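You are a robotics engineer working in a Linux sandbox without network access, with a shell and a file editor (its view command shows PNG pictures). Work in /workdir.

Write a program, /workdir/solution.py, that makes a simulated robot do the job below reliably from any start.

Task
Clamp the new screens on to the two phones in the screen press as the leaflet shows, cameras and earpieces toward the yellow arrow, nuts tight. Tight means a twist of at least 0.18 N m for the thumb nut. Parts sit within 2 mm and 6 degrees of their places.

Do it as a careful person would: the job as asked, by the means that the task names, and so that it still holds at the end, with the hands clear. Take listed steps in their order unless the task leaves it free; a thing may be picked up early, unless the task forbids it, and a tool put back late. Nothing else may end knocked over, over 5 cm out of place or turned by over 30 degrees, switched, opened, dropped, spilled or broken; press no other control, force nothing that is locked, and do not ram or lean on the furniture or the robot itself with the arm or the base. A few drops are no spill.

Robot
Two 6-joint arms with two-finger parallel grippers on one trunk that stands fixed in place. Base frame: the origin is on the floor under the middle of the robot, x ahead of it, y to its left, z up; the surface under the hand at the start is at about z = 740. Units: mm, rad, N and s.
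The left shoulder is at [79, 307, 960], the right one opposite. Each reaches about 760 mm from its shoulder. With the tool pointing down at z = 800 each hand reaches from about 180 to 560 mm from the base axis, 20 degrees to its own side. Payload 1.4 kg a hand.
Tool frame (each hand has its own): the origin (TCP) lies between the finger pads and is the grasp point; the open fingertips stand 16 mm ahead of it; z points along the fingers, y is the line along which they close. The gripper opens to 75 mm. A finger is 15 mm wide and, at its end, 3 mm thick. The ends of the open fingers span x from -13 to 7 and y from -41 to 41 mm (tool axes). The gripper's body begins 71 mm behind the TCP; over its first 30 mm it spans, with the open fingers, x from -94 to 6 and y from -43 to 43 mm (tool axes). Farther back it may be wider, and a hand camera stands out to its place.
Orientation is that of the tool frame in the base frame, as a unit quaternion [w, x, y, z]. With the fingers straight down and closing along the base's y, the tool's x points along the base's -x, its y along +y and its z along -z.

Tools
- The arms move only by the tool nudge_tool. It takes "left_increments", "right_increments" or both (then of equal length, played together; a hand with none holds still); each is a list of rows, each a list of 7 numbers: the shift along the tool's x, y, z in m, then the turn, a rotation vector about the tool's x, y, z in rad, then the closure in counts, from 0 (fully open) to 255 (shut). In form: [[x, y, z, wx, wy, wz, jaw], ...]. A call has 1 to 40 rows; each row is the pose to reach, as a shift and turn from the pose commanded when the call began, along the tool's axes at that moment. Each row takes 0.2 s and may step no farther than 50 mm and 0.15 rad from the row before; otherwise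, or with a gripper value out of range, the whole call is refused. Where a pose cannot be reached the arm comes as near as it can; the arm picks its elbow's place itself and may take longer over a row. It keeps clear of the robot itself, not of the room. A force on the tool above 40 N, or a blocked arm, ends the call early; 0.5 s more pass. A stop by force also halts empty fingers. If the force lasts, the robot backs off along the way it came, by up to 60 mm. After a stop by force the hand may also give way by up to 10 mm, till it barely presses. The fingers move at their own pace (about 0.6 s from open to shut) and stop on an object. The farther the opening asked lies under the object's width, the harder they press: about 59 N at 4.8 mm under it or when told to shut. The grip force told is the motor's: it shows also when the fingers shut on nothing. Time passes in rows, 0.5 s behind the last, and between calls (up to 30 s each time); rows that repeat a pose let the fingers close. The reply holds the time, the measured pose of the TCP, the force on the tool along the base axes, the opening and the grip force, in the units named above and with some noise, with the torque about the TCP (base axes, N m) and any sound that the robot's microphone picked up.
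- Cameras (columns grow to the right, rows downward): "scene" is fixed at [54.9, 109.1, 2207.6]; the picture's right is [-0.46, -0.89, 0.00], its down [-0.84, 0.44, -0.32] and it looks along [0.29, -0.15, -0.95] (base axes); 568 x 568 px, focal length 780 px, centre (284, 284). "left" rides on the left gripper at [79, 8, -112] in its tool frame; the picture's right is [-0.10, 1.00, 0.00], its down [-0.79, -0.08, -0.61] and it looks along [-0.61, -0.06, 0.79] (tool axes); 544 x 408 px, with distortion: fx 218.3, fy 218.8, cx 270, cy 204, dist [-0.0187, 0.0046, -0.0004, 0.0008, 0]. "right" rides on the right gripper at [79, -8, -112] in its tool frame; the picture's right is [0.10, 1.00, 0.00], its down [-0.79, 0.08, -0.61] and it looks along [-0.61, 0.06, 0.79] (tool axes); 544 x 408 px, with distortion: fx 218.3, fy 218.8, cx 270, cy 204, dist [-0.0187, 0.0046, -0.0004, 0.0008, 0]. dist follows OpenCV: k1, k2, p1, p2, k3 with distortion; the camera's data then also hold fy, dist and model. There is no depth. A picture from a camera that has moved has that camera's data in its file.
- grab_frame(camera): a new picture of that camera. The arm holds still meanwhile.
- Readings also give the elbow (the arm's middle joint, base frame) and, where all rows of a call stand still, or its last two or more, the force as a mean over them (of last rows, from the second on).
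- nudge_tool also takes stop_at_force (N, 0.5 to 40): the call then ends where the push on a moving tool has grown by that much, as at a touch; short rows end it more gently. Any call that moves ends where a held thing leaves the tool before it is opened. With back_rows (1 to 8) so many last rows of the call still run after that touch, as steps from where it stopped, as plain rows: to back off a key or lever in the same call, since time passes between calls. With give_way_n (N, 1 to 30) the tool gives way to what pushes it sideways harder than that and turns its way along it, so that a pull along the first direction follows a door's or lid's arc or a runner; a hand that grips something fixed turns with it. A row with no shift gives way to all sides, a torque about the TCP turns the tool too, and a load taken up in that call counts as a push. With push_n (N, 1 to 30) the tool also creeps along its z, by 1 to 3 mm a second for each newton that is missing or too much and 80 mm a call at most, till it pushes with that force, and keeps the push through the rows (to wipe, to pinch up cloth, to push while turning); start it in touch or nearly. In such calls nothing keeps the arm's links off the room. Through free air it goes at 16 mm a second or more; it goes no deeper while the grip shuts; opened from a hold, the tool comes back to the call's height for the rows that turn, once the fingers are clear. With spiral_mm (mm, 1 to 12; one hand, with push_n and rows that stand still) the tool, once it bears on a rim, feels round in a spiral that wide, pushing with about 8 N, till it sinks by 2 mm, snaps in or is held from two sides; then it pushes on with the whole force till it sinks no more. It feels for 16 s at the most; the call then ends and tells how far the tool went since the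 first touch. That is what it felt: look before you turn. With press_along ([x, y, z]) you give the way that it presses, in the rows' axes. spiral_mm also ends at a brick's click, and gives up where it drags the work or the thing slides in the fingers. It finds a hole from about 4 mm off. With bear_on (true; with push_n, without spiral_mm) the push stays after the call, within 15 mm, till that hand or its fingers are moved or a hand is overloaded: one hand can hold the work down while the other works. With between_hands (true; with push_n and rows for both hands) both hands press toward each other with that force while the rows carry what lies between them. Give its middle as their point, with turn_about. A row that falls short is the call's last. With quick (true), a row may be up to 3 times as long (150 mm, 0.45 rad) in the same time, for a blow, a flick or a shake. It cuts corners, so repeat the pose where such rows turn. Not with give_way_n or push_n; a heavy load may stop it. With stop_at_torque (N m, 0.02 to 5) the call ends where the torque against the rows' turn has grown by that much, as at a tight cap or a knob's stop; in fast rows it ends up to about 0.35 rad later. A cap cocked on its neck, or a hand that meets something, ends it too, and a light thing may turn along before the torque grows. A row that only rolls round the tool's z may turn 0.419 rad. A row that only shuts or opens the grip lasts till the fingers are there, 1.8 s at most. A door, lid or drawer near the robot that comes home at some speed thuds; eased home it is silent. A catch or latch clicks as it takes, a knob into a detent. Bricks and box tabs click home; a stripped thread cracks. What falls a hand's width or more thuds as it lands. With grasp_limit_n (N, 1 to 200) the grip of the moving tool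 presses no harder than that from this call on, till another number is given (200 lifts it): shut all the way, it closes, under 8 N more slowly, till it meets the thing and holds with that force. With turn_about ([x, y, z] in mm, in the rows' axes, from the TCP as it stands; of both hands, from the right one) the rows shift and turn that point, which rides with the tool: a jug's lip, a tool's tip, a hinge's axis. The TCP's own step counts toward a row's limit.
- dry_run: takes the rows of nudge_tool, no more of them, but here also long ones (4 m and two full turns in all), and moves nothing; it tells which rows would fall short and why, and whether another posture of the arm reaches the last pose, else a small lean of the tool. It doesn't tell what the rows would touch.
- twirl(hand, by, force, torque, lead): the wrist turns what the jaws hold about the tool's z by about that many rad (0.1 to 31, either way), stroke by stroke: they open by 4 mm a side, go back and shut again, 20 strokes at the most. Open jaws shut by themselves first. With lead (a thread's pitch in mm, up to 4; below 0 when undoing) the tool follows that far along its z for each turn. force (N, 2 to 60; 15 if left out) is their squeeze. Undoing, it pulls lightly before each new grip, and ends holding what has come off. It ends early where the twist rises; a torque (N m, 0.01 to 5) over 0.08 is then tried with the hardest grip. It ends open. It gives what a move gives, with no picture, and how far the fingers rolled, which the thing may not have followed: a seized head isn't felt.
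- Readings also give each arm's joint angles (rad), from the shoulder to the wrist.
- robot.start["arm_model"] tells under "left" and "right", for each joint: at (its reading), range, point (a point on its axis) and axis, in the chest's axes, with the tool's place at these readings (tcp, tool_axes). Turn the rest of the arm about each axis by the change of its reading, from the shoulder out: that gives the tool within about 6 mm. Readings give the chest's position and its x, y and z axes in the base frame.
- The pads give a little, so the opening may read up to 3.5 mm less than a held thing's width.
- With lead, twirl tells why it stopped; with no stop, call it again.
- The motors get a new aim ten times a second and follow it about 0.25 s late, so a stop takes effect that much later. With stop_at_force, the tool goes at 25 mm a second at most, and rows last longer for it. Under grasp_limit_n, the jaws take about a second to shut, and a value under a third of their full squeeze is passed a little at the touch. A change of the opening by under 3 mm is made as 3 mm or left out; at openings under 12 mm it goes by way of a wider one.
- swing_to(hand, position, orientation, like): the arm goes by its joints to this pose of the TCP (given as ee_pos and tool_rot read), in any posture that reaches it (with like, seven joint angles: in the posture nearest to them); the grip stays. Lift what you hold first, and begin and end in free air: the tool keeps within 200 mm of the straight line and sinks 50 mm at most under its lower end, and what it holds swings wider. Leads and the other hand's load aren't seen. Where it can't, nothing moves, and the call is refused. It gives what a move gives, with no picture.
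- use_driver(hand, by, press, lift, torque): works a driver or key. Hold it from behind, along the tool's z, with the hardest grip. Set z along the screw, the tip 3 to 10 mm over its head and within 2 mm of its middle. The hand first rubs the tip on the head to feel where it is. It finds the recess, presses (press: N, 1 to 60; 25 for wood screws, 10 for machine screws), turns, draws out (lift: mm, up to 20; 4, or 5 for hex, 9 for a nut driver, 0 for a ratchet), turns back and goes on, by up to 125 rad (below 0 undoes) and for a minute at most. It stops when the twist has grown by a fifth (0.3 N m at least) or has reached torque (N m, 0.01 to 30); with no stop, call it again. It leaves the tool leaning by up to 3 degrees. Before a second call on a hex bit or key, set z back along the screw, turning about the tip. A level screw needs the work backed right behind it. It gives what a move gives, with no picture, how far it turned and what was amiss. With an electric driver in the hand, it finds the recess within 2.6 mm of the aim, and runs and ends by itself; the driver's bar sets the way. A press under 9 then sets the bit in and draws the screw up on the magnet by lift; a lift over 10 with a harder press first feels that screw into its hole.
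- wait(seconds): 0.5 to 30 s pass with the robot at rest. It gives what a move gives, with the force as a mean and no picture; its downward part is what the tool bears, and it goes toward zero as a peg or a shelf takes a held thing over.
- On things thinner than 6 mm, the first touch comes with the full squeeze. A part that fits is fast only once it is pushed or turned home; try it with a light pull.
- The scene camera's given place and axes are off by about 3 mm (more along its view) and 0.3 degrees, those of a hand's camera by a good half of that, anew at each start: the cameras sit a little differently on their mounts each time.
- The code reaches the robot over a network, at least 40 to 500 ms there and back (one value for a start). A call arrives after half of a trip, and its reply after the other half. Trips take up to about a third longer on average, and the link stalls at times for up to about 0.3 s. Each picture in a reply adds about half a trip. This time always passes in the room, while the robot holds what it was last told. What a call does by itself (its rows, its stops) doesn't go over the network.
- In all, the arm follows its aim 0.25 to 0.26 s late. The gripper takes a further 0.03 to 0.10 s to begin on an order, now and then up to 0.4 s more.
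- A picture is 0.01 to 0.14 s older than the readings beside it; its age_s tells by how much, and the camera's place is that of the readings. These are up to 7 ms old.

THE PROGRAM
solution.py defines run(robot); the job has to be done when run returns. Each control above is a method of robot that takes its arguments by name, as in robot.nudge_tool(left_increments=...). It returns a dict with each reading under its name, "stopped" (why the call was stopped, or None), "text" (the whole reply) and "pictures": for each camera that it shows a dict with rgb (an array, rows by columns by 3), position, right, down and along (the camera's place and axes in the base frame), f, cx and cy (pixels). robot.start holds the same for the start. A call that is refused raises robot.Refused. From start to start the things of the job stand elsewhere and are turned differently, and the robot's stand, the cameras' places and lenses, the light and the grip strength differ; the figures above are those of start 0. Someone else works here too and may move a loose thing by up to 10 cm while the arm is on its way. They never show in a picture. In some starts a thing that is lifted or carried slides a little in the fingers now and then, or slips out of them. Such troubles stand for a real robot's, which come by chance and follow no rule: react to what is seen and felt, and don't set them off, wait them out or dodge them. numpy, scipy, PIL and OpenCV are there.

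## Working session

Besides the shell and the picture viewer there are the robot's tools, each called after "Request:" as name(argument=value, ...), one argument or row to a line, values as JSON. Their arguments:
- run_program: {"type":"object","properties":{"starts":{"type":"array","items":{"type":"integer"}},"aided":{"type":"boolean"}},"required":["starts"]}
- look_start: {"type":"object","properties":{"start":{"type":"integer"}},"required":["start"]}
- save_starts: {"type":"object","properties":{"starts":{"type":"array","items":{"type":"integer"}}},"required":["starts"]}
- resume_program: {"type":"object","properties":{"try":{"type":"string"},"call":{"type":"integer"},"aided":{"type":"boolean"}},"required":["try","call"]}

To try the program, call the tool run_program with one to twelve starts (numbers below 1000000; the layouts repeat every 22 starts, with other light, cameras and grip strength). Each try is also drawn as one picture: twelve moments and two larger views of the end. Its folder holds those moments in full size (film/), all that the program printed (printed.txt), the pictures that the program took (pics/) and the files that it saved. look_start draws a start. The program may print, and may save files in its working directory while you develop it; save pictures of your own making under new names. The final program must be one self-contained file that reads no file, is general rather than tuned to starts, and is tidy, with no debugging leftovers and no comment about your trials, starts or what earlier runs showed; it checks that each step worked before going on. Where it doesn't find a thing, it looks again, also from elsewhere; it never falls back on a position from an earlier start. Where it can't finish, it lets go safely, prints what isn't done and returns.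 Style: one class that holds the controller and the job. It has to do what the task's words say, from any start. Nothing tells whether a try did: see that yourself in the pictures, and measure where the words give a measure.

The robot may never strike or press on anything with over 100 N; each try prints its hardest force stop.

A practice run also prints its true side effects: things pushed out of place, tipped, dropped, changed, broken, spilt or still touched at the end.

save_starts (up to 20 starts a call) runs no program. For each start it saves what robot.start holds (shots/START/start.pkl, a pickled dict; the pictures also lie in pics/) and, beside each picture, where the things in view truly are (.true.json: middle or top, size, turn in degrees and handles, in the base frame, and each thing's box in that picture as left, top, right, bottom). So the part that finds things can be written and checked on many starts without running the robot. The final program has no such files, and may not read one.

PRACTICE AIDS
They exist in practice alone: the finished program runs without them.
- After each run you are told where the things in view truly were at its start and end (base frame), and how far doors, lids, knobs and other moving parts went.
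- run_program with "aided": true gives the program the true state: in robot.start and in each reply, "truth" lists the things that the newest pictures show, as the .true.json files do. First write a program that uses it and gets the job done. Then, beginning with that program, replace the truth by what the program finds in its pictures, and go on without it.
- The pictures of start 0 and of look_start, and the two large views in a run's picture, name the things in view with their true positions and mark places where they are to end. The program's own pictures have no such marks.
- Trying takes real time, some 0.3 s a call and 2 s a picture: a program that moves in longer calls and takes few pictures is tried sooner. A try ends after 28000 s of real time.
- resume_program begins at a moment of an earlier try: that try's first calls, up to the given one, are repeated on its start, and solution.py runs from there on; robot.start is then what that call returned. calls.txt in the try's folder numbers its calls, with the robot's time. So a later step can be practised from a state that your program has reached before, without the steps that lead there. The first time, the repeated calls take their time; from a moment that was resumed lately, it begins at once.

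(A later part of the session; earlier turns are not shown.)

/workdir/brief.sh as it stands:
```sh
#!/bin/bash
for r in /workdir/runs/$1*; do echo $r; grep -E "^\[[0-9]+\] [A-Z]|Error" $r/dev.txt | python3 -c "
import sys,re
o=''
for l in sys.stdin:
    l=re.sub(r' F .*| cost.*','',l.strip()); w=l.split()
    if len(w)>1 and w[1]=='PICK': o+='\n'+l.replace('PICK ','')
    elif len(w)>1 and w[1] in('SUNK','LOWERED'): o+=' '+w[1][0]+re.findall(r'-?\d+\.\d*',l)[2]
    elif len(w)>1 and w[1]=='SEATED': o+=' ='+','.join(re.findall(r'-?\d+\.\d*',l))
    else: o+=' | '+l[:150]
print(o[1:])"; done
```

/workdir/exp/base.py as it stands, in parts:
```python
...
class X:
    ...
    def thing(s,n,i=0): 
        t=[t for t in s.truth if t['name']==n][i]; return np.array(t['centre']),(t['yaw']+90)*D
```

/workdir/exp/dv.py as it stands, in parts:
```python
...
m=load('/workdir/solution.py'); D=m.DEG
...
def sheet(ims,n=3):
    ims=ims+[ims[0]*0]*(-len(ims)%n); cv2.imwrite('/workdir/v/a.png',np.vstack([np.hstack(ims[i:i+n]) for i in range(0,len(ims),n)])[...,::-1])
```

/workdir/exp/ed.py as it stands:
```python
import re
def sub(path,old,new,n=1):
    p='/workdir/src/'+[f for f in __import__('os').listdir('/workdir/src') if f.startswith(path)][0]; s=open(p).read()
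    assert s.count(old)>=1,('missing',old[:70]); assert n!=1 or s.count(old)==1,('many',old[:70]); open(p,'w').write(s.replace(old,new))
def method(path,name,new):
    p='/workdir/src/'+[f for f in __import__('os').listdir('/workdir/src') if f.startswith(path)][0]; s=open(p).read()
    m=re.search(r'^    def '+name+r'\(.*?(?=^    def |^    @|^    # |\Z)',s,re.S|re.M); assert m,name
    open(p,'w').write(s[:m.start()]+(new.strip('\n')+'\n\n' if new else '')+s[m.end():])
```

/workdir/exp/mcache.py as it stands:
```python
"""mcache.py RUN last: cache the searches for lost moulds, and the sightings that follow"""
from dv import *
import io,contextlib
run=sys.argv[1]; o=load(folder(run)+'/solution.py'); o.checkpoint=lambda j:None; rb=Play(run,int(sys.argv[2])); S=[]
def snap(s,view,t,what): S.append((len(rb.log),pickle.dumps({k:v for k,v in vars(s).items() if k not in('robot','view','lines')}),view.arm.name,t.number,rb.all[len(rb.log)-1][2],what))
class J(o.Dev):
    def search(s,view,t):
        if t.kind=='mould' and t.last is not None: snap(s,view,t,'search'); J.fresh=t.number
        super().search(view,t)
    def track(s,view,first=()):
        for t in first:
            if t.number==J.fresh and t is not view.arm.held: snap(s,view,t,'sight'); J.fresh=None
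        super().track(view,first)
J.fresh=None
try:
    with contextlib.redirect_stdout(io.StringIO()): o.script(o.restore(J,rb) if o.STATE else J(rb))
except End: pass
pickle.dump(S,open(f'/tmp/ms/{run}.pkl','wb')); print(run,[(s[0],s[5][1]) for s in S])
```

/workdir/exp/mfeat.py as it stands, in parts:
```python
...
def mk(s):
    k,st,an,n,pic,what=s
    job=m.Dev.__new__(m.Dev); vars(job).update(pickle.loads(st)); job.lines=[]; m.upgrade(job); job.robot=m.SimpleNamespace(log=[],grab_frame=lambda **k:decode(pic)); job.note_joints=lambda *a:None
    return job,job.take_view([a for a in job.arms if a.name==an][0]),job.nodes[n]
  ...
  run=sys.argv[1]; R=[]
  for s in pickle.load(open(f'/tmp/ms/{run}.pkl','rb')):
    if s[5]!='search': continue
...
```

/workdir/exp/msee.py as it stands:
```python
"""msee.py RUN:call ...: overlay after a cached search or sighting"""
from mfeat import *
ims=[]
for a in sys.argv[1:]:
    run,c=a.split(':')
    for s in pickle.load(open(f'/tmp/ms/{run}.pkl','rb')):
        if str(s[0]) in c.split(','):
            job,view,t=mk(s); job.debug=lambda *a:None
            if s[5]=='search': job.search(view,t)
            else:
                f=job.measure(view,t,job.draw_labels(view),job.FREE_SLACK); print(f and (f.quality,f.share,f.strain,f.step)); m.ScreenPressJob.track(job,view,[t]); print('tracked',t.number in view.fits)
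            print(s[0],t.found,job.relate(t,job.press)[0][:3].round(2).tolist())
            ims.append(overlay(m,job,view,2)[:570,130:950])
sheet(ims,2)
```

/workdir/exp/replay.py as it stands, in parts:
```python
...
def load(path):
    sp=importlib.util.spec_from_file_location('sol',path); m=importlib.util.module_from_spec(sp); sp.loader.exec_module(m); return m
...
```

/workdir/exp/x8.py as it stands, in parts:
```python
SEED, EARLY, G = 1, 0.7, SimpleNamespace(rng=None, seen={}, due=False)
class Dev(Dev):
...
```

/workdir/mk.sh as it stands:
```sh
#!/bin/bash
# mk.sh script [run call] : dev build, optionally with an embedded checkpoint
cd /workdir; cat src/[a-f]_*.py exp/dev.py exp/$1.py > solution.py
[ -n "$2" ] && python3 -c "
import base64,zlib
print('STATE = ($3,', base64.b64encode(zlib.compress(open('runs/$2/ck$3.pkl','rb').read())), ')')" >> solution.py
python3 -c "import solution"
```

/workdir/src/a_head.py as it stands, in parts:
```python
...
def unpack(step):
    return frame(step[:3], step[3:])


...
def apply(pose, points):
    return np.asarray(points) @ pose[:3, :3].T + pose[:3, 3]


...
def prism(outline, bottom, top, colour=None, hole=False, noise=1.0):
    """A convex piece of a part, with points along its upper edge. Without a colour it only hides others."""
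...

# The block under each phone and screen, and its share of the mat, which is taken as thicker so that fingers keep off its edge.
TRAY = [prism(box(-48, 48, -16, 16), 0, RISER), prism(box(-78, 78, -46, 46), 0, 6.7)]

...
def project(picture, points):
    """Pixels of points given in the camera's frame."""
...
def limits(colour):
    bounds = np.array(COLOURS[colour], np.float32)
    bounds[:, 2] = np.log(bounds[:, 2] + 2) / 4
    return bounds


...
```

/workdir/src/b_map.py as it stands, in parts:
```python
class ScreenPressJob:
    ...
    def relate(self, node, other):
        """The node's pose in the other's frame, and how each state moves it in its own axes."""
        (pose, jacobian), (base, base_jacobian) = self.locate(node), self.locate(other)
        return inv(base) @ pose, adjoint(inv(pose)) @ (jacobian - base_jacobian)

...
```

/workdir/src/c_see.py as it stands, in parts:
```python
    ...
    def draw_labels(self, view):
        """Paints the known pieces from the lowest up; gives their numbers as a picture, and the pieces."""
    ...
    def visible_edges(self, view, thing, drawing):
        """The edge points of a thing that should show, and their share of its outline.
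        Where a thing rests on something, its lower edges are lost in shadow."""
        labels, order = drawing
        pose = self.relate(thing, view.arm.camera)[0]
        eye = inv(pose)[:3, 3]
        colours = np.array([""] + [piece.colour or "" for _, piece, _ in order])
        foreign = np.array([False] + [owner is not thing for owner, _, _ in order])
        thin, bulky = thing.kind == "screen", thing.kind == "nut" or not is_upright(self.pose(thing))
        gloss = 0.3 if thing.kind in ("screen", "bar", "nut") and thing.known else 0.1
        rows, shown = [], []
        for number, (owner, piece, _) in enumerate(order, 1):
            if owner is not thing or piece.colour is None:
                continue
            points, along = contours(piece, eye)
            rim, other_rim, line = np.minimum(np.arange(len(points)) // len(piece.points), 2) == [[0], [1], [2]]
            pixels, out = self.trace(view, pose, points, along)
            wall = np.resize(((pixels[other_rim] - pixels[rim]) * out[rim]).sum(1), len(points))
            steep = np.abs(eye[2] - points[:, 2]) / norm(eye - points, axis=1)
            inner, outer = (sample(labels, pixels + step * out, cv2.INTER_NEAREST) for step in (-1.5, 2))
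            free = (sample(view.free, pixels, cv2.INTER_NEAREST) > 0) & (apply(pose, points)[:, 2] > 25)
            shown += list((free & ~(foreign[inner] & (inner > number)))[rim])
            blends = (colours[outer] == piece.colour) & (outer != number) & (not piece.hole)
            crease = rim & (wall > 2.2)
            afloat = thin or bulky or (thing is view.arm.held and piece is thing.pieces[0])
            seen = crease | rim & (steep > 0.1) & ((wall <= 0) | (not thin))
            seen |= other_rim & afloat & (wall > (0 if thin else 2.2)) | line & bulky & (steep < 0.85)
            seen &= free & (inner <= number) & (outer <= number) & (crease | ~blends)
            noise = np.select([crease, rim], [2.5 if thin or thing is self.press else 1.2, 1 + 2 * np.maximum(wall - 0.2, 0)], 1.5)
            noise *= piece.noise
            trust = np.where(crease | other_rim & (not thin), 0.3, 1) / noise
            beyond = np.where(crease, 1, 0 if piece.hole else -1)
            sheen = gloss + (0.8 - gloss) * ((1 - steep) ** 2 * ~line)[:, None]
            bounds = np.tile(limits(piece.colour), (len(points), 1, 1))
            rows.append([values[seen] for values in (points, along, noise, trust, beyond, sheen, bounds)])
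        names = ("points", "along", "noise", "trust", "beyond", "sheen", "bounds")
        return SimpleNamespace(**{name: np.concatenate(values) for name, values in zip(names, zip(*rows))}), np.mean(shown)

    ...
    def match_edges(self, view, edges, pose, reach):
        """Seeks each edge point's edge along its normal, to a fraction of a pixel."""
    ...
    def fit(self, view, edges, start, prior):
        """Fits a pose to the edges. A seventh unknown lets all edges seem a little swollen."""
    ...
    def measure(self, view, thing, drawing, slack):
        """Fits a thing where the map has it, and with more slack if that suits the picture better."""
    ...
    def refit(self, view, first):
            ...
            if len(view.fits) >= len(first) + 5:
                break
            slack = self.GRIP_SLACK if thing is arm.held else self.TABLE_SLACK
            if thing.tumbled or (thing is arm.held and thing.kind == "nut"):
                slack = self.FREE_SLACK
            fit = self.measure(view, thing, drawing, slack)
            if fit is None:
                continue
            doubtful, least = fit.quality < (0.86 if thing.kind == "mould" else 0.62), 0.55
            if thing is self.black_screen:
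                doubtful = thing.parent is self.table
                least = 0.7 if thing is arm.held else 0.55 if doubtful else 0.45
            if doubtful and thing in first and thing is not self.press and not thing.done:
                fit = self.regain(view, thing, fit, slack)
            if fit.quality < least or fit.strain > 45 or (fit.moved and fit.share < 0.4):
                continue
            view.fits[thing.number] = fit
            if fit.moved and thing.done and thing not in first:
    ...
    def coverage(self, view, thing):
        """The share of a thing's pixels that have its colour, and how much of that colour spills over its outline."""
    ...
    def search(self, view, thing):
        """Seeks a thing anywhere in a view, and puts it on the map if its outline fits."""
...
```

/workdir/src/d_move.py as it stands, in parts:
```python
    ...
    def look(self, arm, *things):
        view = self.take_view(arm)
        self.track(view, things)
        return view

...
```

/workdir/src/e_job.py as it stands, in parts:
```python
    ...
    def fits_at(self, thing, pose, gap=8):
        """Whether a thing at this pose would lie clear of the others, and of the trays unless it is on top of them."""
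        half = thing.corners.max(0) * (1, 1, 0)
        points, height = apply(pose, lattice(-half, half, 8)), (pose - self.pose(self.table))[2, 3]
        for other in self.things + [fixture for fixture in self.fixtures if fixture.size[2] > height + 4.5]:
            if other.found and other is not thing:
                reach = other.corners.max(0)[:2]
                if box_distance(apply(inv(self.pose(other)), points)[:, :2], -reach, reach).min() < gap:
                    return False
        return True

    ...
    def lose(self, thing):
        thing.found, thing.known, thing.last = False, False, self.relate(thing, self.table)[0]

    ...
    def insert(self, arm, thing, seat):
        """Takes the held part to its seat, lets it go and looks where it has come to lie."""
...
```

```bash
cd /workdir && ./brief.sh 041 | cut -c1-160 | head -6; grep -E "^\[[0-9]{1,2}\] +(servo|jaws|DRAG|PICK|TROU)" runs/041_start1/dev.txt | head -32 | cut -c1-110; ./mk.sh x9 039_start17 64
```

```text
/workdir/runs/041_start1
[2] white screen right lean 0 | [41] TROUBLE the fingers missed the white screen | [45] DRAG white screen [ 340.  -474.3  743.4] [43.3 25. ]
[55] white screen right lean 5 L3.2 =0.1,-0.1,-0.2,-0.1,0.2,0.1
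[74] black screen right lean 25 L5. =0.7,-0.1,0.1,-0.1,0.1,-0.1
[93] pad right lean 5 L2.2 =0.1,0.4,-0.3,0.,0.,-0.1
[114] pad right lean -20 L1.3 =0.5,-0.2,-0.3,0.,0.1,0.1
[2] PICK white screen right lean 0 cost 11 [-0.   0.  16.3] at [ 342.9 -470.8  743.4]
[6]    servo tool [-0.6 -1.4 -3.4  0.2 -0.1  0.1] 4.3
[8]    servo tool [-1.  -0.8 -3.6  0.   0.2 -0.1] 4.5
[10]    servo tool [ 0.4 -0.9 -3.7 -0.2 -0.2 -0.1] 4.6
[12]    servo tool [ 0.3 -1.  -3.5  0.  -0.   0.4] 4.4
[14]    servo tool [-0.3 -0.8 -3.6 -0.1 -0.1 -0.2] 4.5
[16]    servo tool [ 0.1 -0.2 -3.6 -0.2  0.3  0. ] 4.5
[18]    servo tool [ 0.8  0.6 -3.7 -0.1  0.  -0.2] 4.6
[20]    servo tool [ 2.1  0.5 -3.7 -0.3  0.4 -0.2] 4.7
[22]    servo tool [ 1.7 -0.4 -3.5 -0.1  0.6  0.2] 4.4
[24]    servo tool [ 4.5  1.  -3.6 -0.1  0.8  0. ] 4.5
[26]    servo tool [ 0.5  0.4 -3.6 -0.1  0.2  0.1] 4.5
[28]    servo tool [ 2.7  1.  -3.7 -0.2  0.6 -0.4] 4.7
[30]    servo tool [ 1.7 -0.3 -3.5 -0.1  0.4  0.1] 4.4
[32]    servo tool [ 2.1  0.4 -3.7 -0.4  0.6 -0.3] 4.6
[34]    servo tool [ 2.1  0.6 -3.7 -0.3  0.4  0.1] 4.6
[36]    servo tool [ 2.7  0.5 -3.7 -0.3  0.6 -0.1] 4.6
[38]    servo tool [ 3.2  1.1 -3.7 -0.3  0.7 -0.1] 4.7
[40]    servo tool [ 2.8  0.1 -3.4  0.   0.8 -0.1] 4.3
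[41]    jaws 0 58.3 6.7
[41] TROUBLE the fingers missed the white screen
[42]    jaws 72.3 72.2 0.0
[45] DRAG white screen [ 340.  -474.3  743.4] [43.3 25. ]
[50]    servo tool [-0.2 -1.2  0.3  0.3  0.  -0.2] 0.3
[55] PICK white screen right lean 5 cost 6 [-0.9  0.  16.8] at [ 369.6 -447.2  741.4]
[59]    servo tool [-1.1 -0.7 -0.5  0.  -0.3  0.1] 0.6
[60]    jaws 0 55.5 7.4
[67]    servo white screen [-0.2  1.6  0.5 -0.1  0.1  0.2] 1.2
[69]    servo white screen [-0.6 -0.1  0.2 -0.2  0.4  0.2] 0.5
[71]    servo white screen [ 0.   0.1  0.   0.  -0.   0.1] 0.2
[72]    jaws 70.5 70.5 0.0
[74] PICK black screen right lean 25 cost 30 [-4.5  0.  17.2] at [513.4  14.4 751.3]
```

Request:
resume_program(
  try="039_start17",
  call=64,
  aided=true,
)

```text
start 17: the program ran to its end; ended at 1401 s after 517 calls; force stops 0; side effects: none; picture: runs/042_start17/film.png
truly, at the start (base frame, mm): screen press middle [508.0, -99.0, 768.0], turned -96.0 degrees; blue phone mould middle [537.0, 44.0, 748.0], turned -95.0 degrees; screenless blue phone middle [411.0, 183.0, 751.0], turned -92.0 degrees; black phone screen middle [563.0, 179.0, 749.0], turned -92.0 degrees; pressure pad middle [355.0, 76.0, 741.0], turned 87.0 degrees; pressure bar middle [308.0, -87.0, 742.0], turned -9.0 degrees; red phone mould middle [541.0, -266.0, 748.0], turned -102.0 degrees; screenless red phone middle [402.0, -380.0, 751.0], turned -100.0 degrees; white phone screen middle [552.0, -405.0, 749.0], turned -100.0 degrees; pressure pad middle [355.0, -266.0, 741.0], turned -90.0 degrees; pressure bar middle [360.0, -88.0, 742.0], turned -6.0 degrees; thumb nut middle [637.0, -196.0, 745.0], turned 104.0 degrees; thumb nut middle [684.0, 7.0, 745.0], turned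 -67.0 degrees; thumb nut middle [674.0, 92.0, 745.0], turned 157.0 degrees; thumb nut middle [663.0, -309.0, 745.0], turned 87.0 degrees; brown parts mat middle [487.0, 181.0, 743.0], turned -92.0 degrees
truly, at the end (base frame, mm): screen press middle [508.0, -99.0, 768.0], turned -96.0 degrees; blue phone mould middle [512.0, -52.0, 762.0], turned -96.0 degrees; screenless blue phone middle [511.0, -52.0, 762.0], turned -95.0 degrees; black phone screen middle [512.0, -52.0, 767.0], turned -96.0 degrees; pressure pad middle [511.0, -52.0, 772.0], turned 84.0 degrees; pressure bar middle [503.0, -145.0, 780.0], turned -96.0 degrees; red phone mould middle [503.0, -145.0, 762.0], turned -96.0 degrees; screenless red phone middle [503.0, -145.0, 762.0], turned -96.0 degrees; white phone screen middle [503.0, -145.0, 767.0], turned -96.0 degrees; pressure pad middle [503.0, -145.0, 772.0], turned -96.0 degrees; pressure bar middle [512.0, -53.0, 780.0], turned -96.0 degrees; thumb nut middle [583.0, -153.0, 799.0], turned 87.0 degrees; thumb nut middle [592.0, -61.0, 799.0], turned -38.0 degrees; thumb nut middle [433.0, -45.0, 799.0], turned 44.0 degrees; thumb nut middle [423.0, -137.0, 799.0], turned 83.0 degrees; green cable box middle [433.0, 361.0, 749.0], turned -98.0 degrees
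truly, parts that move: return box right front ear turns from 90 (shut) to 0 (open) degrees: 0 at the start, 0 to 0 on the way, 0 at the end
Trying again: the red phone is not where it was.
Trying again: the nut is not where it was.
Both screens are clamped on, and all four nuts are tight.
calls 517 real 1391 cpu 150
```

```bash
cd /workdir && python3 - <<'E'
import sys; sys.path.insert(0,'exp')
from ed import *
sub('a_','''# The block under each phone and screen, and its share of the mat, which is taken as thicker so that fingers keep off its edge.
TRAY = [prism(box(-48, 48, -16, 16), 0, RISER), prism(box(-78, 78, -46, 46), 0, 6.7)]''','''# The block under each phone and screen, and its share of the mat; both are made higher, so that no finger is set on them.
TRAY = [prism(box(-48, 48, -16, 16), 0, RISER + 3.7), prism(box(-78, 78, -46, 46), 0, 3 + 3.7)]''')
sub('e_','height + 4.5]','height + 5.5]')
E
./brief.sh 042 | sed 's/ =.*//' | cut -c1-120 | head -8; ./mk.sh x9 039_start21 70
```

```text
/workdir/runs/042_start17
[4] blue mould right lean 36 | [13] DOWN [ 533. -259.   39.]
[23] blue mould right lean 9 | [33] DOWN [ 533. -259.   35.]
[66] blue mould right lean 20 S-4.4 L31. L1.7 L1.6 L1.6
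[106] red phone right lean 5 | [108] TROUBLE the red phone is not where it was
[111] red phone right lean 5 L1.1
[134] blue phone left lean 30 L1.7
[162] white screen right lean 10 L2.7
```

Request:
resume_program(
  try="039_start21",
  call=70,
  aided=true,
)

```text
start 21: the program ran to its end; ended at 1156 s after 281 calls; force stops 0; side effects: none; picture: runs/043_start21/film.png
truly, at the start (base frame, mm): screen press middle [500.0, -105.0, 770.0], turned -96.0 degrees; blue phone mould middle [549.0, 57.0, 749.0], turned -96.0 degrees; screenless blue phone middle [452.0, 217.0, 753.0], turned -101.0 degrees; black phone screen middle [601.0, 188.0, 751.0], turned -101.0 degrees; pressure pad middle [363.0, 91.0, 742.0], turned -117.0 degrees; pressure bar middle [296.0, -91.0, 743.0], turned -3.0 degrees; red phone mould middle [503.0, -277.0, 749.0], turned -99.0 degrees; screenless red phone middle [421.0, -395.0, 753.0], turned -92.0 degrees; white phone screen middle [573.0, -400.0, 751.0], turned -92.0 degrees; pressure pad middle [316.0, -250.0, 742.0], turned -102.0 degrees; pressure bar middle [350.0, -95.0, 743.0], turned -9.0 degrees; thumb nut middle [665.0, -40.0, 746.0], turned -81.0 degrees; thumb nut middle [650.0, -130.0, 746.0], turned -76.0 degrees; thumb nut middle [678.0, 46.0, 746.0], turned -114.0 degrees; thumb nut middle [659.0, -258.0, 746.0], turned 163.0 degrees; green cable box middle [431.0, 356.0, 750.0], turned -99.0 degrees
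truly, at the end (base frame, mm): screen press middle [500.0, -105.0, 770.0], turned -96.0 degrees; blue phone mould middle [505.0, -26.0, 785.0], turned -91.0 degrees; screenless blue phone middle [452.0, 217.0, 753.0], turned -101.0 degrees; black phone screen middle [601.0, 188.0, 751.0], turned -101.0 degrees; pressure pad middle [363.0, 91.0, 742.0], turned -117.0 degrees; pressure bar middle [296.0, -91.0, 743.0], turned -3.0 degrees; red phone mould middle [495.0, -151.0, 763.0], turned -97.0 degrees; screenless red phone middle [421.0, -395.0, 753.0], turned -92.0 degrees; white phone screen middle [573.0, -400.0, 751.0], turned -92.0 degrees; pressure pad middle [316.0, -250.0, 742.0], turned -102.0 degrees; pressure bar middle [350.0, -95.0, 743.0], turned -9.0 degrees; thumb nut middle [665.0, -40.0, 746.0], turned -81.0 degrees; thumb nut middle [650.0, -130.0, 746.0], turned -76.0 degrees; thumb nut middle [678.0, 46.0, 746.0], turned -114.0 degrees; thumb nut middle [659.0, -258.0, 746.0], turned 163.0 degrees; return box right front ear middle [423.0, 456.0, 740.0], turned to 0.0 degrees (shut 90.0, open 0.0)
truly, parts that move: return box right front ear turns from 90 (shut) to 0 (open) degrees: 0 at the start, 0 to 0 on the way, 0 at the end; return box right side turns from 90 (shut) to 0 (open) degrees: 0 at the start, 0 to 0 on the way, 0 at the end
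Trying again: the blue mould is not where it was.
Trying again: the blue mould is not where it was.
Trying again: the blue mould is not where it was.
Trying again: the blue mould is not where it was.
Trying again: the blue mould is not where it was.
Trying again: the blue mould is not where it was.
Trying again: the blue mould is not where it was.
Trying again: the blue mould is not where it was.
Trying again: the blue mould is not where it was.
Trying again: neither hand can get at the blue mould.
Giving up: there is no sign of the blue mould.
Not in place: blue phone, red phone, blue mould, pad, pad, white screen, black screen, bar, bar, nut, nut, nut, nut
Nuts that are not tight: 4
calls 281 real 847 cpu 263
```

```bash
cd /workdir && grep -E "PICK|TROUB" runs/043_start21/dev.txt | cut -c1-110 | head -8; python3 exp/mcache.py 043_start21 40;  python3 exp/msee.py 043_start21:5,8
```

```text
[7] PICK blue mould right lean 27 cost 8 [4.6 8.9 4. ] at [501.1 -38.  783.5]
[9] TROUBLE the blue mould is not where it was
[19] PICK blue mould right lean 18 cost 10 [3.  9.5 4. ] at [501.  -38.  783.9]
[25] TROUBLE the blue mould is not where it was
[39] PICK blue mould right lean 27 cost 12 [4.5 8.9 3.9] at [501.  -38.  784.9]
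[42] TROUBLE the blue mould is not where it was
[51] PICK blue mould right lean 45 cost 14 [7.1 7.1 4. ] at [500.9 -38.2 784.6]
[53] TROUBLE the blue mould is not where it was
043_start21 [(3, 'e'), (5, 'e'), (7, 'e'), (9, 'i'), (9, 'e'), (13, 'e'), (15, 'e'), (17, 'e'), (19, 'e'), (21, 'i'), (25, 'e'), (28, 'e'), (30, 'e'), (32, 'e'), (34, 'e'), (36, 'e'), (39, 'e')]
5 False [[-1.0, -0.01, -0.03, 22.51], [-0.01, 1.0, -0.03, 39.97], [0.03, -0.03, -1.0, 31.85]]
```

View /workdir/v/a.png

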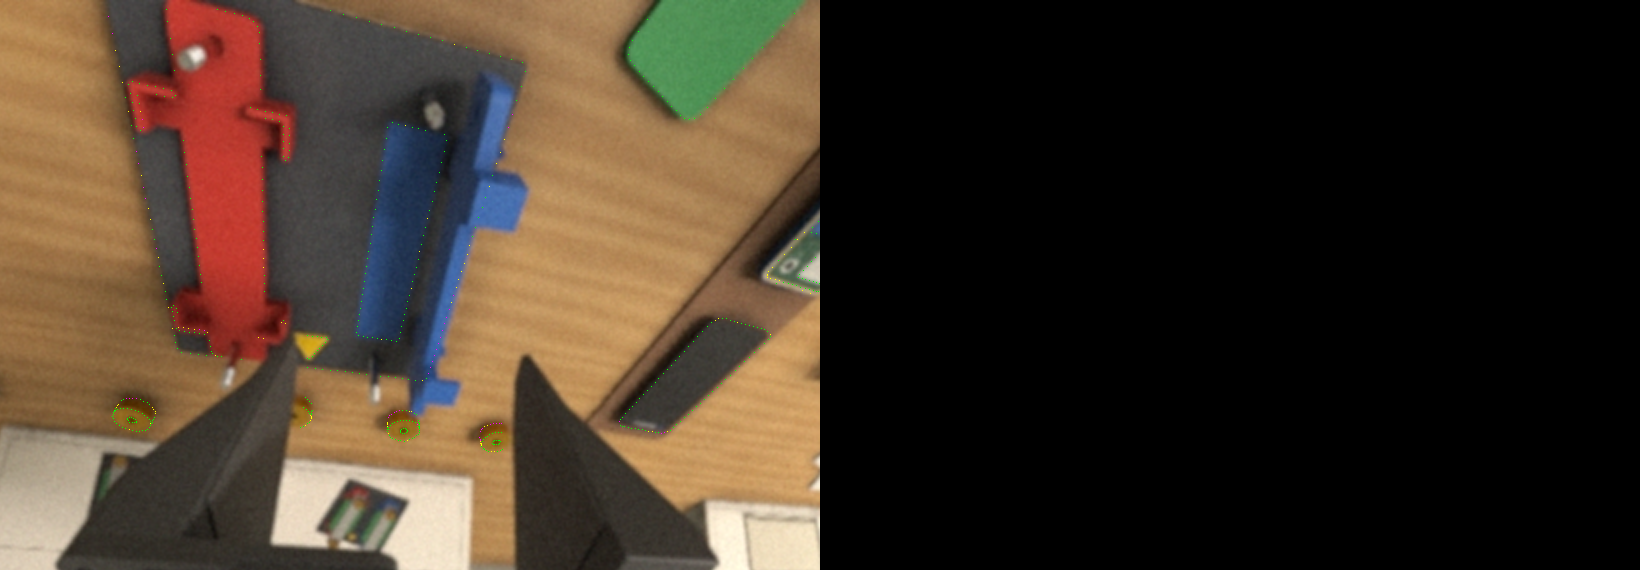

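```bash
cd /workdir && cat > /tmp/q.py <<'E'
import sys; sys.path.insert(0,'/workdir/exp')
from mfeat import *
ims=[]
for s in pickle.load(open('/tmp/ms/043_start21.pkl','rb')):
    if s[5]=='sight':
        job,view,t=mk(s); dr=job.draw_labels(view); f=job.measure(view,t,dr,job.FREE_SLACK); e,sh=job.visible_edges(view,t,dr)
        P=job.relate(t,view.arm.camera)[0]@m.unpack(f.step); fo,out,sc=job.match_edges(view,e,P,1.5); px=m.project(view.picture,m.apply(P,e.points))
        print(s[0],f.quality,f.share,f.strain,f.step,job.coverage(view,t))
        im=cv2.resize(view.picture['rgb'],None,fx=3,fy=3,interpolation=cv2.INTER_CUBIC)
        for p,g,tr in zip(px,sc>.15,e.trust): cv2.circle(im,tuple(((p+.5)*3).astype(int)),2 if tr>.5 else 1,(0,255,0) if g else (255,60,60),-1)
        ims.append(im[:680,560:1160])
sheet(ims,2)
E
python3 /tmp/q.py
```

```text
9 0.47420758234928523 0.9051724137931034 0.8548232786261735 [ 1.3 -0.6  2.2 -0.   0.  -0. ] [np.float64(0.7837350467715558), np.float64(0.12089750234596666)]
21 0.6155310239817282 0.8577586206896551 1.320015768696384 [ 1.5 -0.7  2.8 -0.  -0.  -0. ] [np.float64(0.7896902015451988), np.float64(0.19033963599337447)]
```

View /workdir/v/a.png

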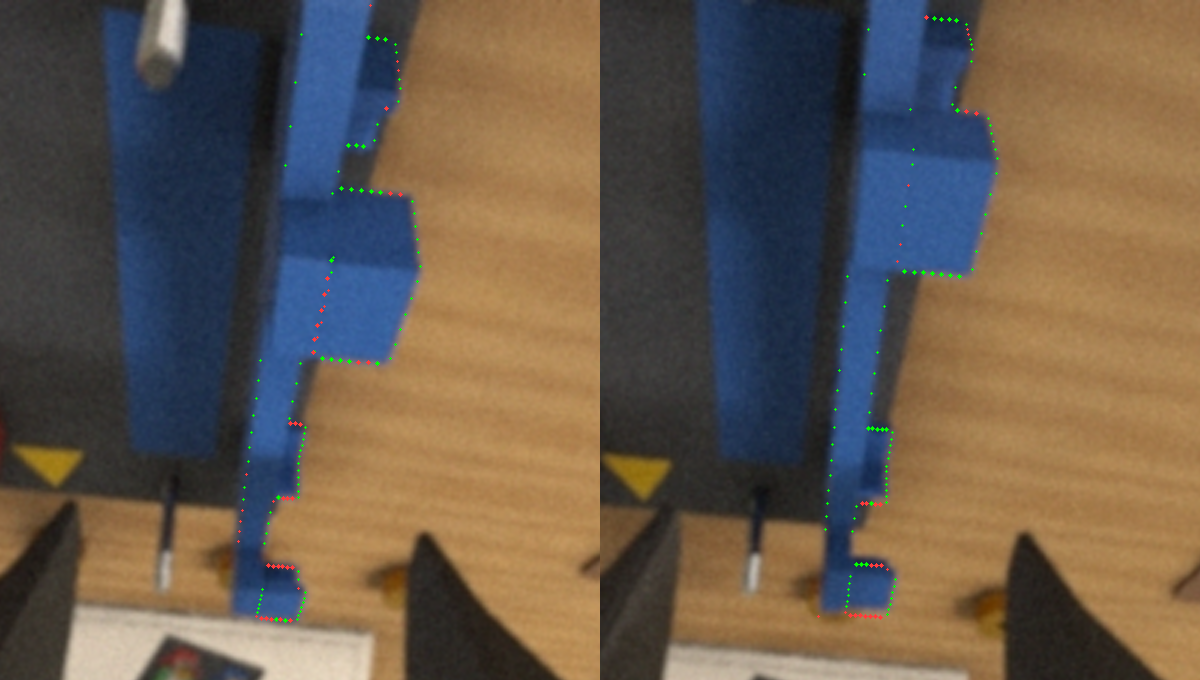

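```bash
cd /workdir && python3 - <<'E'
import sys; sys.path.insert(0,'exp')
from ed import *
sub('c_','''        Where a thing rests on something, its lower edges are lost in shadow."""''','''        Where a thing rests on something, its lower edges are lost in shadow. Of a fallen mould only the silhouette counts."""''')
sub('c_','''        rows, shown = [], []
        for number, (owner, piece, _) in enumerate(order, 1):
            if owner is not thing or piece.colour is None:
                continue
''','''        silhouette = bulky and thing.kind == "mould"
        rows, shown = [], []
        for number, (owner, piece, _) in enumerate(order, 1):
            colour = thing.pieces[0].colour if silhouette else piece.colour
            if owner is not thing or colour is None:
                continue
''')
sub('c_','''(crease | ~blends)
''','''(crease | ~blends)
            if silhouette:
                crease, wall = crease & False, np.minimum(wall, 0) * rim + wall * other_rim
                seen = free & ((outer == 0) | foreign[outer] & (outer < number) & (colours[outer] != colour))
''')
sub('c_','limits(piece.colour), (len(points)','limits(colour), (len(points)')
E
grep -n "def is_upright" -A3 src/a_head.py; ./mk.sh x5; python3 /tmp/q.py
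```

```text
69:def is_upright(pose):
70-    return pose[2, 2] > 0.75
71-
72-
9 0.5855949895615866 0.93125 0.9664836427394078 [ 1.2 -1.   2.4 -0.   0.  -0. ] [np.float64(0.7837350467715558), np.float64(0.12089750234596666)]
21 0.6748084291187739 0.896875 2.8425175827144913 [ 0.9 -3.   3.4 -0.  -0.   0. ] [np.float64(0.7896902015451988), np.float64(0.19033963599337447)]
```

View /workdir/v/a.png

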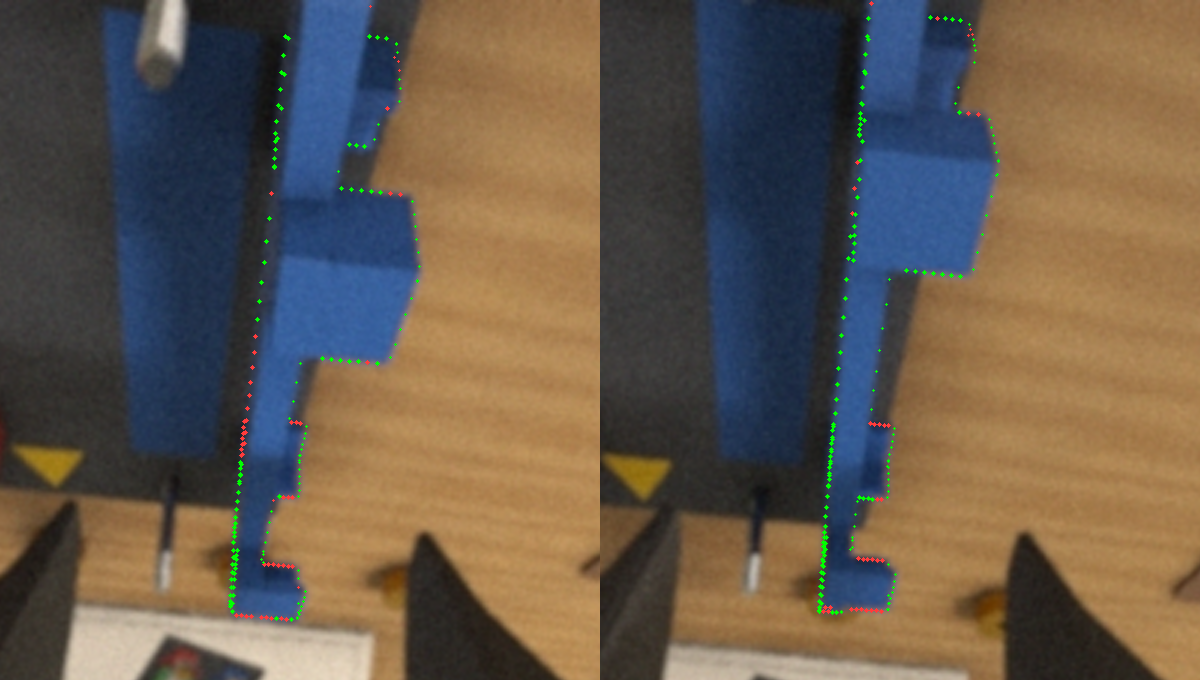

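```bash
cd /workdir && cat > exp/mrun.py <<'E'
from mfeat import *
run=sys.argv[1]; o=[]
for s in pickle.load(open(f'/tmp/ms/{run}.pkl','rb')):
    job,view,t=mk(s); job.debug=lambda *a:None
    if s[5]!='search':
        if t.tumbled: f=job.measure(view,t,job.draw_labels(view),job.FREE_SLACK); o.append('[%.2f]'%(f.quality if f else 0))
        continue
    job.search(view,t)
    o.append(f"{s[0]}:"+'%.0f/%.0f'%(np.arccos(t.local[2,2])/D,view.fits[t.number].quality*100) if t.found else '-')
print(run.replace('_start','_'),*o)
E
time (ls /tmp/ms/*.pkl | xargs -n1 basename | sed 's/.pkl//' | OMP_NUM_THREADS=1 xargs -P2 -L1 python3 exp/mrun.py | sort)
```

```text
034_11 27:0/99 60:1/86 [0.45]
034_13 27:1/97 65:90/89 - 69:90/77 71:89/78 - 77:89/79 80:90/81 82:91/83 [0.79] 99:1/93
034_15 29:91/90 31:14/94
034_6 20:1/95 - - - 36:64/97 38:56/85 [0.83] 52:2/96
034_9 - - - - - - - 41:72/92 [0.84] 61:0/97
035_41 27:14/92
035_74 29:0/94 70:0/95
035_78 20:1/98
035_80 29:15/94 32:14/96
037_0 - - - 33:71/89 - 37:72/93 - 41:72/77 [0.90] 89:0/97
037_11 52:0/90
037_13 27:0/98 66:21/79
037_3 27:0/96
037_6 25:12/95
037_7 - - - - 33:89/87 [0.63] 49:1/97
037_9 - 59:89/91 [0.79] 102:0/96 - - - - - - - 151:2/91
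039_0 29:0/93
039_1 25:1/91 - - [0.82] 83:0/95
039_10 - 33:0/96
039_14 29:0/96
039_17 29:0/98 - 68:167/85 - 345:178/83 - 350:178/86
039_2 27:13/93
039_20 21:1/99
039_21 31:0/92 - - - - - 84:90/84 - 88:90/78 90:90/93 [0.44] - - 100:90/86
039_4 20:0/90
039_5 - - 31:163/83
043_21 - - - [0.59] - - - - 19:90/79 [0.67] - - - - 34:90/85 - 39:90/87
real	5m19.391s
user	10m0.720s
sys	0m1.725s
```

```bash
cd /workdir && python3 - <<'E'
import sys,re; sys.path.insert(0,'exp')
from ed import *
old=open('src_039/c_see.py').read()
method('c_','visible_edges',re.search(r'^    def visible_edges\(.*?(?=^    def |^    @)',old,re.S|re.M)[0])
sub('c_','''            doubtful, least = fit.quality < (0.86 if thing.kind == "mould" else 0.62), 0.55
''','''            doubtful, least = fit.quality < 0.62, 0.55
            if thing.kind == "mould":
                doubtful, least = fit.quality < 0.86, 0.4 if thing.tumbled else 0.55
''')
E
./mk.sh x9 039_start21 70
```

```text
(no output)
```

Request:
resume_program(
  try="039_start21",
  call=70,
  aided=true,
)

```text
start 21: the program ran to its end; ended at 1299 s after 462 calls; force stops 0; side effects: none; picture: runs/044_start21/film.png
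truly, at the start (base frame, mm): screen press middle [500.0, -105.0, 770.0], turned -96.0 degrees; blue phone mould middle [549.0, 57.0, 749.0], turned -96.0 degrees; screenless blue phone middle [452.0, 217.0, 753.0], turned -101.0 degrees; black phone screen middle [601.0, 188.0, 751.0], turned -101.0 degrees; pressure pad middle [363.0, 91.0, 742.0], turned -117.0 degrees; pressure bar middle [296.0, -91.0, 743.0], turned -3.0 degrees; red phone mould middle [503.0, -277.0, 749.0], turned -99.0 degrees; screenless red phone middle [421.0, -395.0, 753.0], turned -92.0 degrees; white phone screen middle [573.0, -400.0, 751.0], turned -92.0 degrees; pressure pad middle [316.0, -250.0, 742.0], turned -102.0 degrees; pressure bar middle [350.0, -95.0, 743.0], turned -9.0 degrees; thumb nut middle [665.0, -40.0, 746.0], turned -81.0 degrees; thumb nut middle [650.0, -130.0, 746.0], turned -76.0 degrees; thumb nut middle [678.0, 46.0, 746.0], turned -114.0 degrees; thumb nut middle [659.0, -258.0, 746.0], turned 163.0 degrees; green cable box middle [431.0, 356.0, 750.0], turned -99.0 degrees
truly, at the end (base frame, mm): screen press middle [500.0, -105.0, 770.0], turned -96.0 degrees; blue phone mould middle [505.0, -59.0, 763.0], turned -97.0 degrees; screenless blue phone middle [505.0, -59.0, 764.0], turned -97.0 degrees; black phone screen middle [505.0, -59.0, 768.0], turned -97.0 degrees; pressure pad middle [505.0, -59.0, 773.0], turned -97.0 degrees; pressure bar middle [495.0, -150.0, 781.0], turned -96.0 degrees; red phone mould middle [494.0, -151.0, 763.0], turned -96.0 degrees; screenless red phone middle [494.0, -151.0, 764.0], turned -97.0 degrees; white phone screen middle [494.0, -151.0, 768.0], turned -96.0 degrees; pressure pad middle [494.0,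 -151.0, 773.0], turned -96.0 degrees; pressure bar middle [505.0, -60.0, 781.0], turned -96.0 degrees; thumb nut middle [585.0, -68.0, 800.0], turned -73.0 degrees; thumb nut middle [574.0, -159.0, 800.0], turned -69.0 degrees; thumb nut middle [426.0, -50.0, 800.0], turned -117.0 degrees; thumb nut middle [415.0, -142.0, 800.0], turned 156.0 degrees; beige parts mat middle [497.0, -398.0, 744.0], turned -92.0 degrees
truly, parts that move: return box right side turns from 90 (shut) to 0 (open) degrees: 0 at the start, 0 to 0 on the way, 0 at the end; return box right front ear turns from 90 (shut) to 0 (open) degrees: 0 at the start, 0 to 0 on the way, 0 at the end
Both screens are clamped on, and all four nuts are tight.
calls 462 real 1137 cpu 157
```

```bash
cd /workdir && ./mk.sh x5 && cat fk.sh && timeout 570 ./fk.sh 12 5 8 14 2>&1 | cut -c1-200
```

```text
#!/bin/bash
cd /workdir; L=${@:-$(seq 0 21)}; echo $L | tr ' ' '\n' | OMP_NUM_THREADS=1 xargs -P2 -I{} sh -c 'python3 -u exp/fake.py {} > /tmp/fk_{} 2>&1'; for i in $L; do cat /tmp/fk_$i; done | grep -v "^Both\|^Not in\|^Nuts that" | uniq | sed -E 's/ calls [0-9]+ rows [0-9]+//; s/ T[lr][0-9]+\/[0-9]{3}//g; :a; s/ [a-z]{2}:[rl]-?[0-9]+\/[1234]?[0-9]( |$)/\1/g; ta; s/>\([-0-9,]+\)/>/g' | cut -c1-250 | head -60
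Traceback (most recent call last):
  File "/workdir/solution.py", line 1358, in pick
    view = self.sight(arm, thing)
  File "/workdir/solution.py", line 1340, in sight
    hidden = thing.kind == "nut" and self.visible_edges(view, thing, self.draw_labels(view))[1] < 0.4
                                                                     ~~~~~~~~~~~~~~~~^^^^^^
  File "/workdir/solution.py", line 518, in draw_labels
    labels = np.zeros(view.free.shape, np.uint8)
                      ^^^^^^^^^
AttributeError: 'types.SimpleNamespace' object has no attribute 'free'
12 35s  ph:r5/128> sc:r0/146> DRAGl193[50.  0.]
Traceback (most recent call last):
  File "/workdir/solution.py", line 1358, in pick
    view = self.sight(arm, thing)
  File "/workdir/solution.py", line 1340, in sight
    hidden = thing.kind == "nut" and self.visible_edges(view, thing, self.draw_labels(view))[1] < 0.4
                                                                     ~~~~~~~~~~~~~~~~^^^^^^
  File "/workdir/solution.py", line 518, in draw_labels
    labels = np.zeros(view.free.shape, np.uint8)
                      ^^^^^^^^^
AttributeError: 'types.SimpleNamespace' object has no attribute 'free'
5 32s  mo:r5/50 ph:r5/157> ph:r30/60> sc:r30/156>
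Traceback (most recent call last):
  File "/workdir/solution.py", line 1358, in pick
    view = self.sight(arm, thing)
  File "/workdir/solution.py", line 1340, in sight
    hidden = thing.kind == "nut" and self.visible_edges(view, thing, self.draw_labels(view))[1] < 0.4
                                                                     ~~~~~~~~~~~~~~~~^^^^^^
  File "/workdir/solution.py", line 518, in draw_labels
    labels = np.zeros(view.free.shape, np.uint8)
                      ^^^^^^^^^
AttributeError: 'types.SimpleNamespace' object has no attribute 'free'
8 24s  ph:r5/108> sc:r5/140>
Traceback (most recent call last):
  File "/workdir/solution.py", line 1358, in pick
    view = self.sight(arm, thing)
  File "/workdir/solution.py", line 1340, in sight
    hidden = thing.kind == "nut" and self.visible_edges(view, thing, self.draw_labels(view))[1] < 0.4
                                                                     ~~~~~~~~~~~~~~~~^^^^^^
  File "/workdir/solution.py", line 518, in draw_labels
    labels = np.zeros(view.free.shape, np.uint8)
                      ^^^^^^^^^
AttributeError: 'types.SimpleNamespace' object has no attribute 'free'
14 24s  ph:r5/74> sc:r5/84>
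```

```bash
cd /workdir && python3 - <<'E'
import sys,re; sys.path.insert(0,'exp')
from ed import *
method('e_','sight','''
    def sight(self, arm, thing):
        """Looks at a thing that is about to be gripped, and takes it off the map if it has gone. A nut may just be hidden."""
        view = self.look(arm, *[self.press] * (thing.parent is self.press), thing)
        if thing.number in view.fits:
            return view
        if thing.kind == "nut" and self.visible_edges(view, thing, self.draw_labels(view))[1] < 0.4:
            return view
        self.lose(thing)
        if thing.tumbled:
            self.search(view, thing)
        raise RuntimeError(f"the {thing.name} is not where it was")
''')
E
./mk.sh x5; timeout 575 ./fk.sh 12 5 8 14 21 1 2 10 17 6 2>&1 | cut -c1-200; grep -n "rng\|random" exp/fake.py | head -5
```

```text
(no output)
```

```bash
cd /workdir && pkill -f fake.py; sed -i 's/^cd \/workdir; L=\(.*\); echo \$L | tr/cd \/workdir; L=\1; [ -z "$SHOW" ] \&\& echo $L | tr/' fk.sh; SHOW=1 ./fk.sh 12 5 8 14 21 1 2 10 17 6 | cut -c1-200
```

```text
12 64s  ph:r5/128> sc:r0/146> DRAGl193[50.  0.]
5 221s  mo:r5/50 ph:r5/157> ph:r30/60> sc:r30/156> nu:r25/60> nu:r45/61> nu:r42/177>
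8 158s  ph:r5/108> sc:r5/140> nu:r42/95> nu:r51/80>
14 180s  ph:r5/74> sc:r5/84> nu:r42/121> nu:r54/99>
21 114s  ph:r5/65> sc:r15/84> nu:l51/79> nu:l44/58> Tr35/90
2 76s  ph:r5/91> sc:r5/114> DRAGr206[50.  0.]
6 134s  ph:r-5/105> sc:r5/113> sc:l25/21> DRAGr203[30.  0.] nu:r5/197>cat: /tmp/fk_17: No such file or directory
```

```bash
cd /workdir && sed -i 's/^SEED, EARLY, G = 1,/SEED, EARLY, G = 2,/' exp/x8.py && ./mk.sh x8
```

```text
(no output)
```

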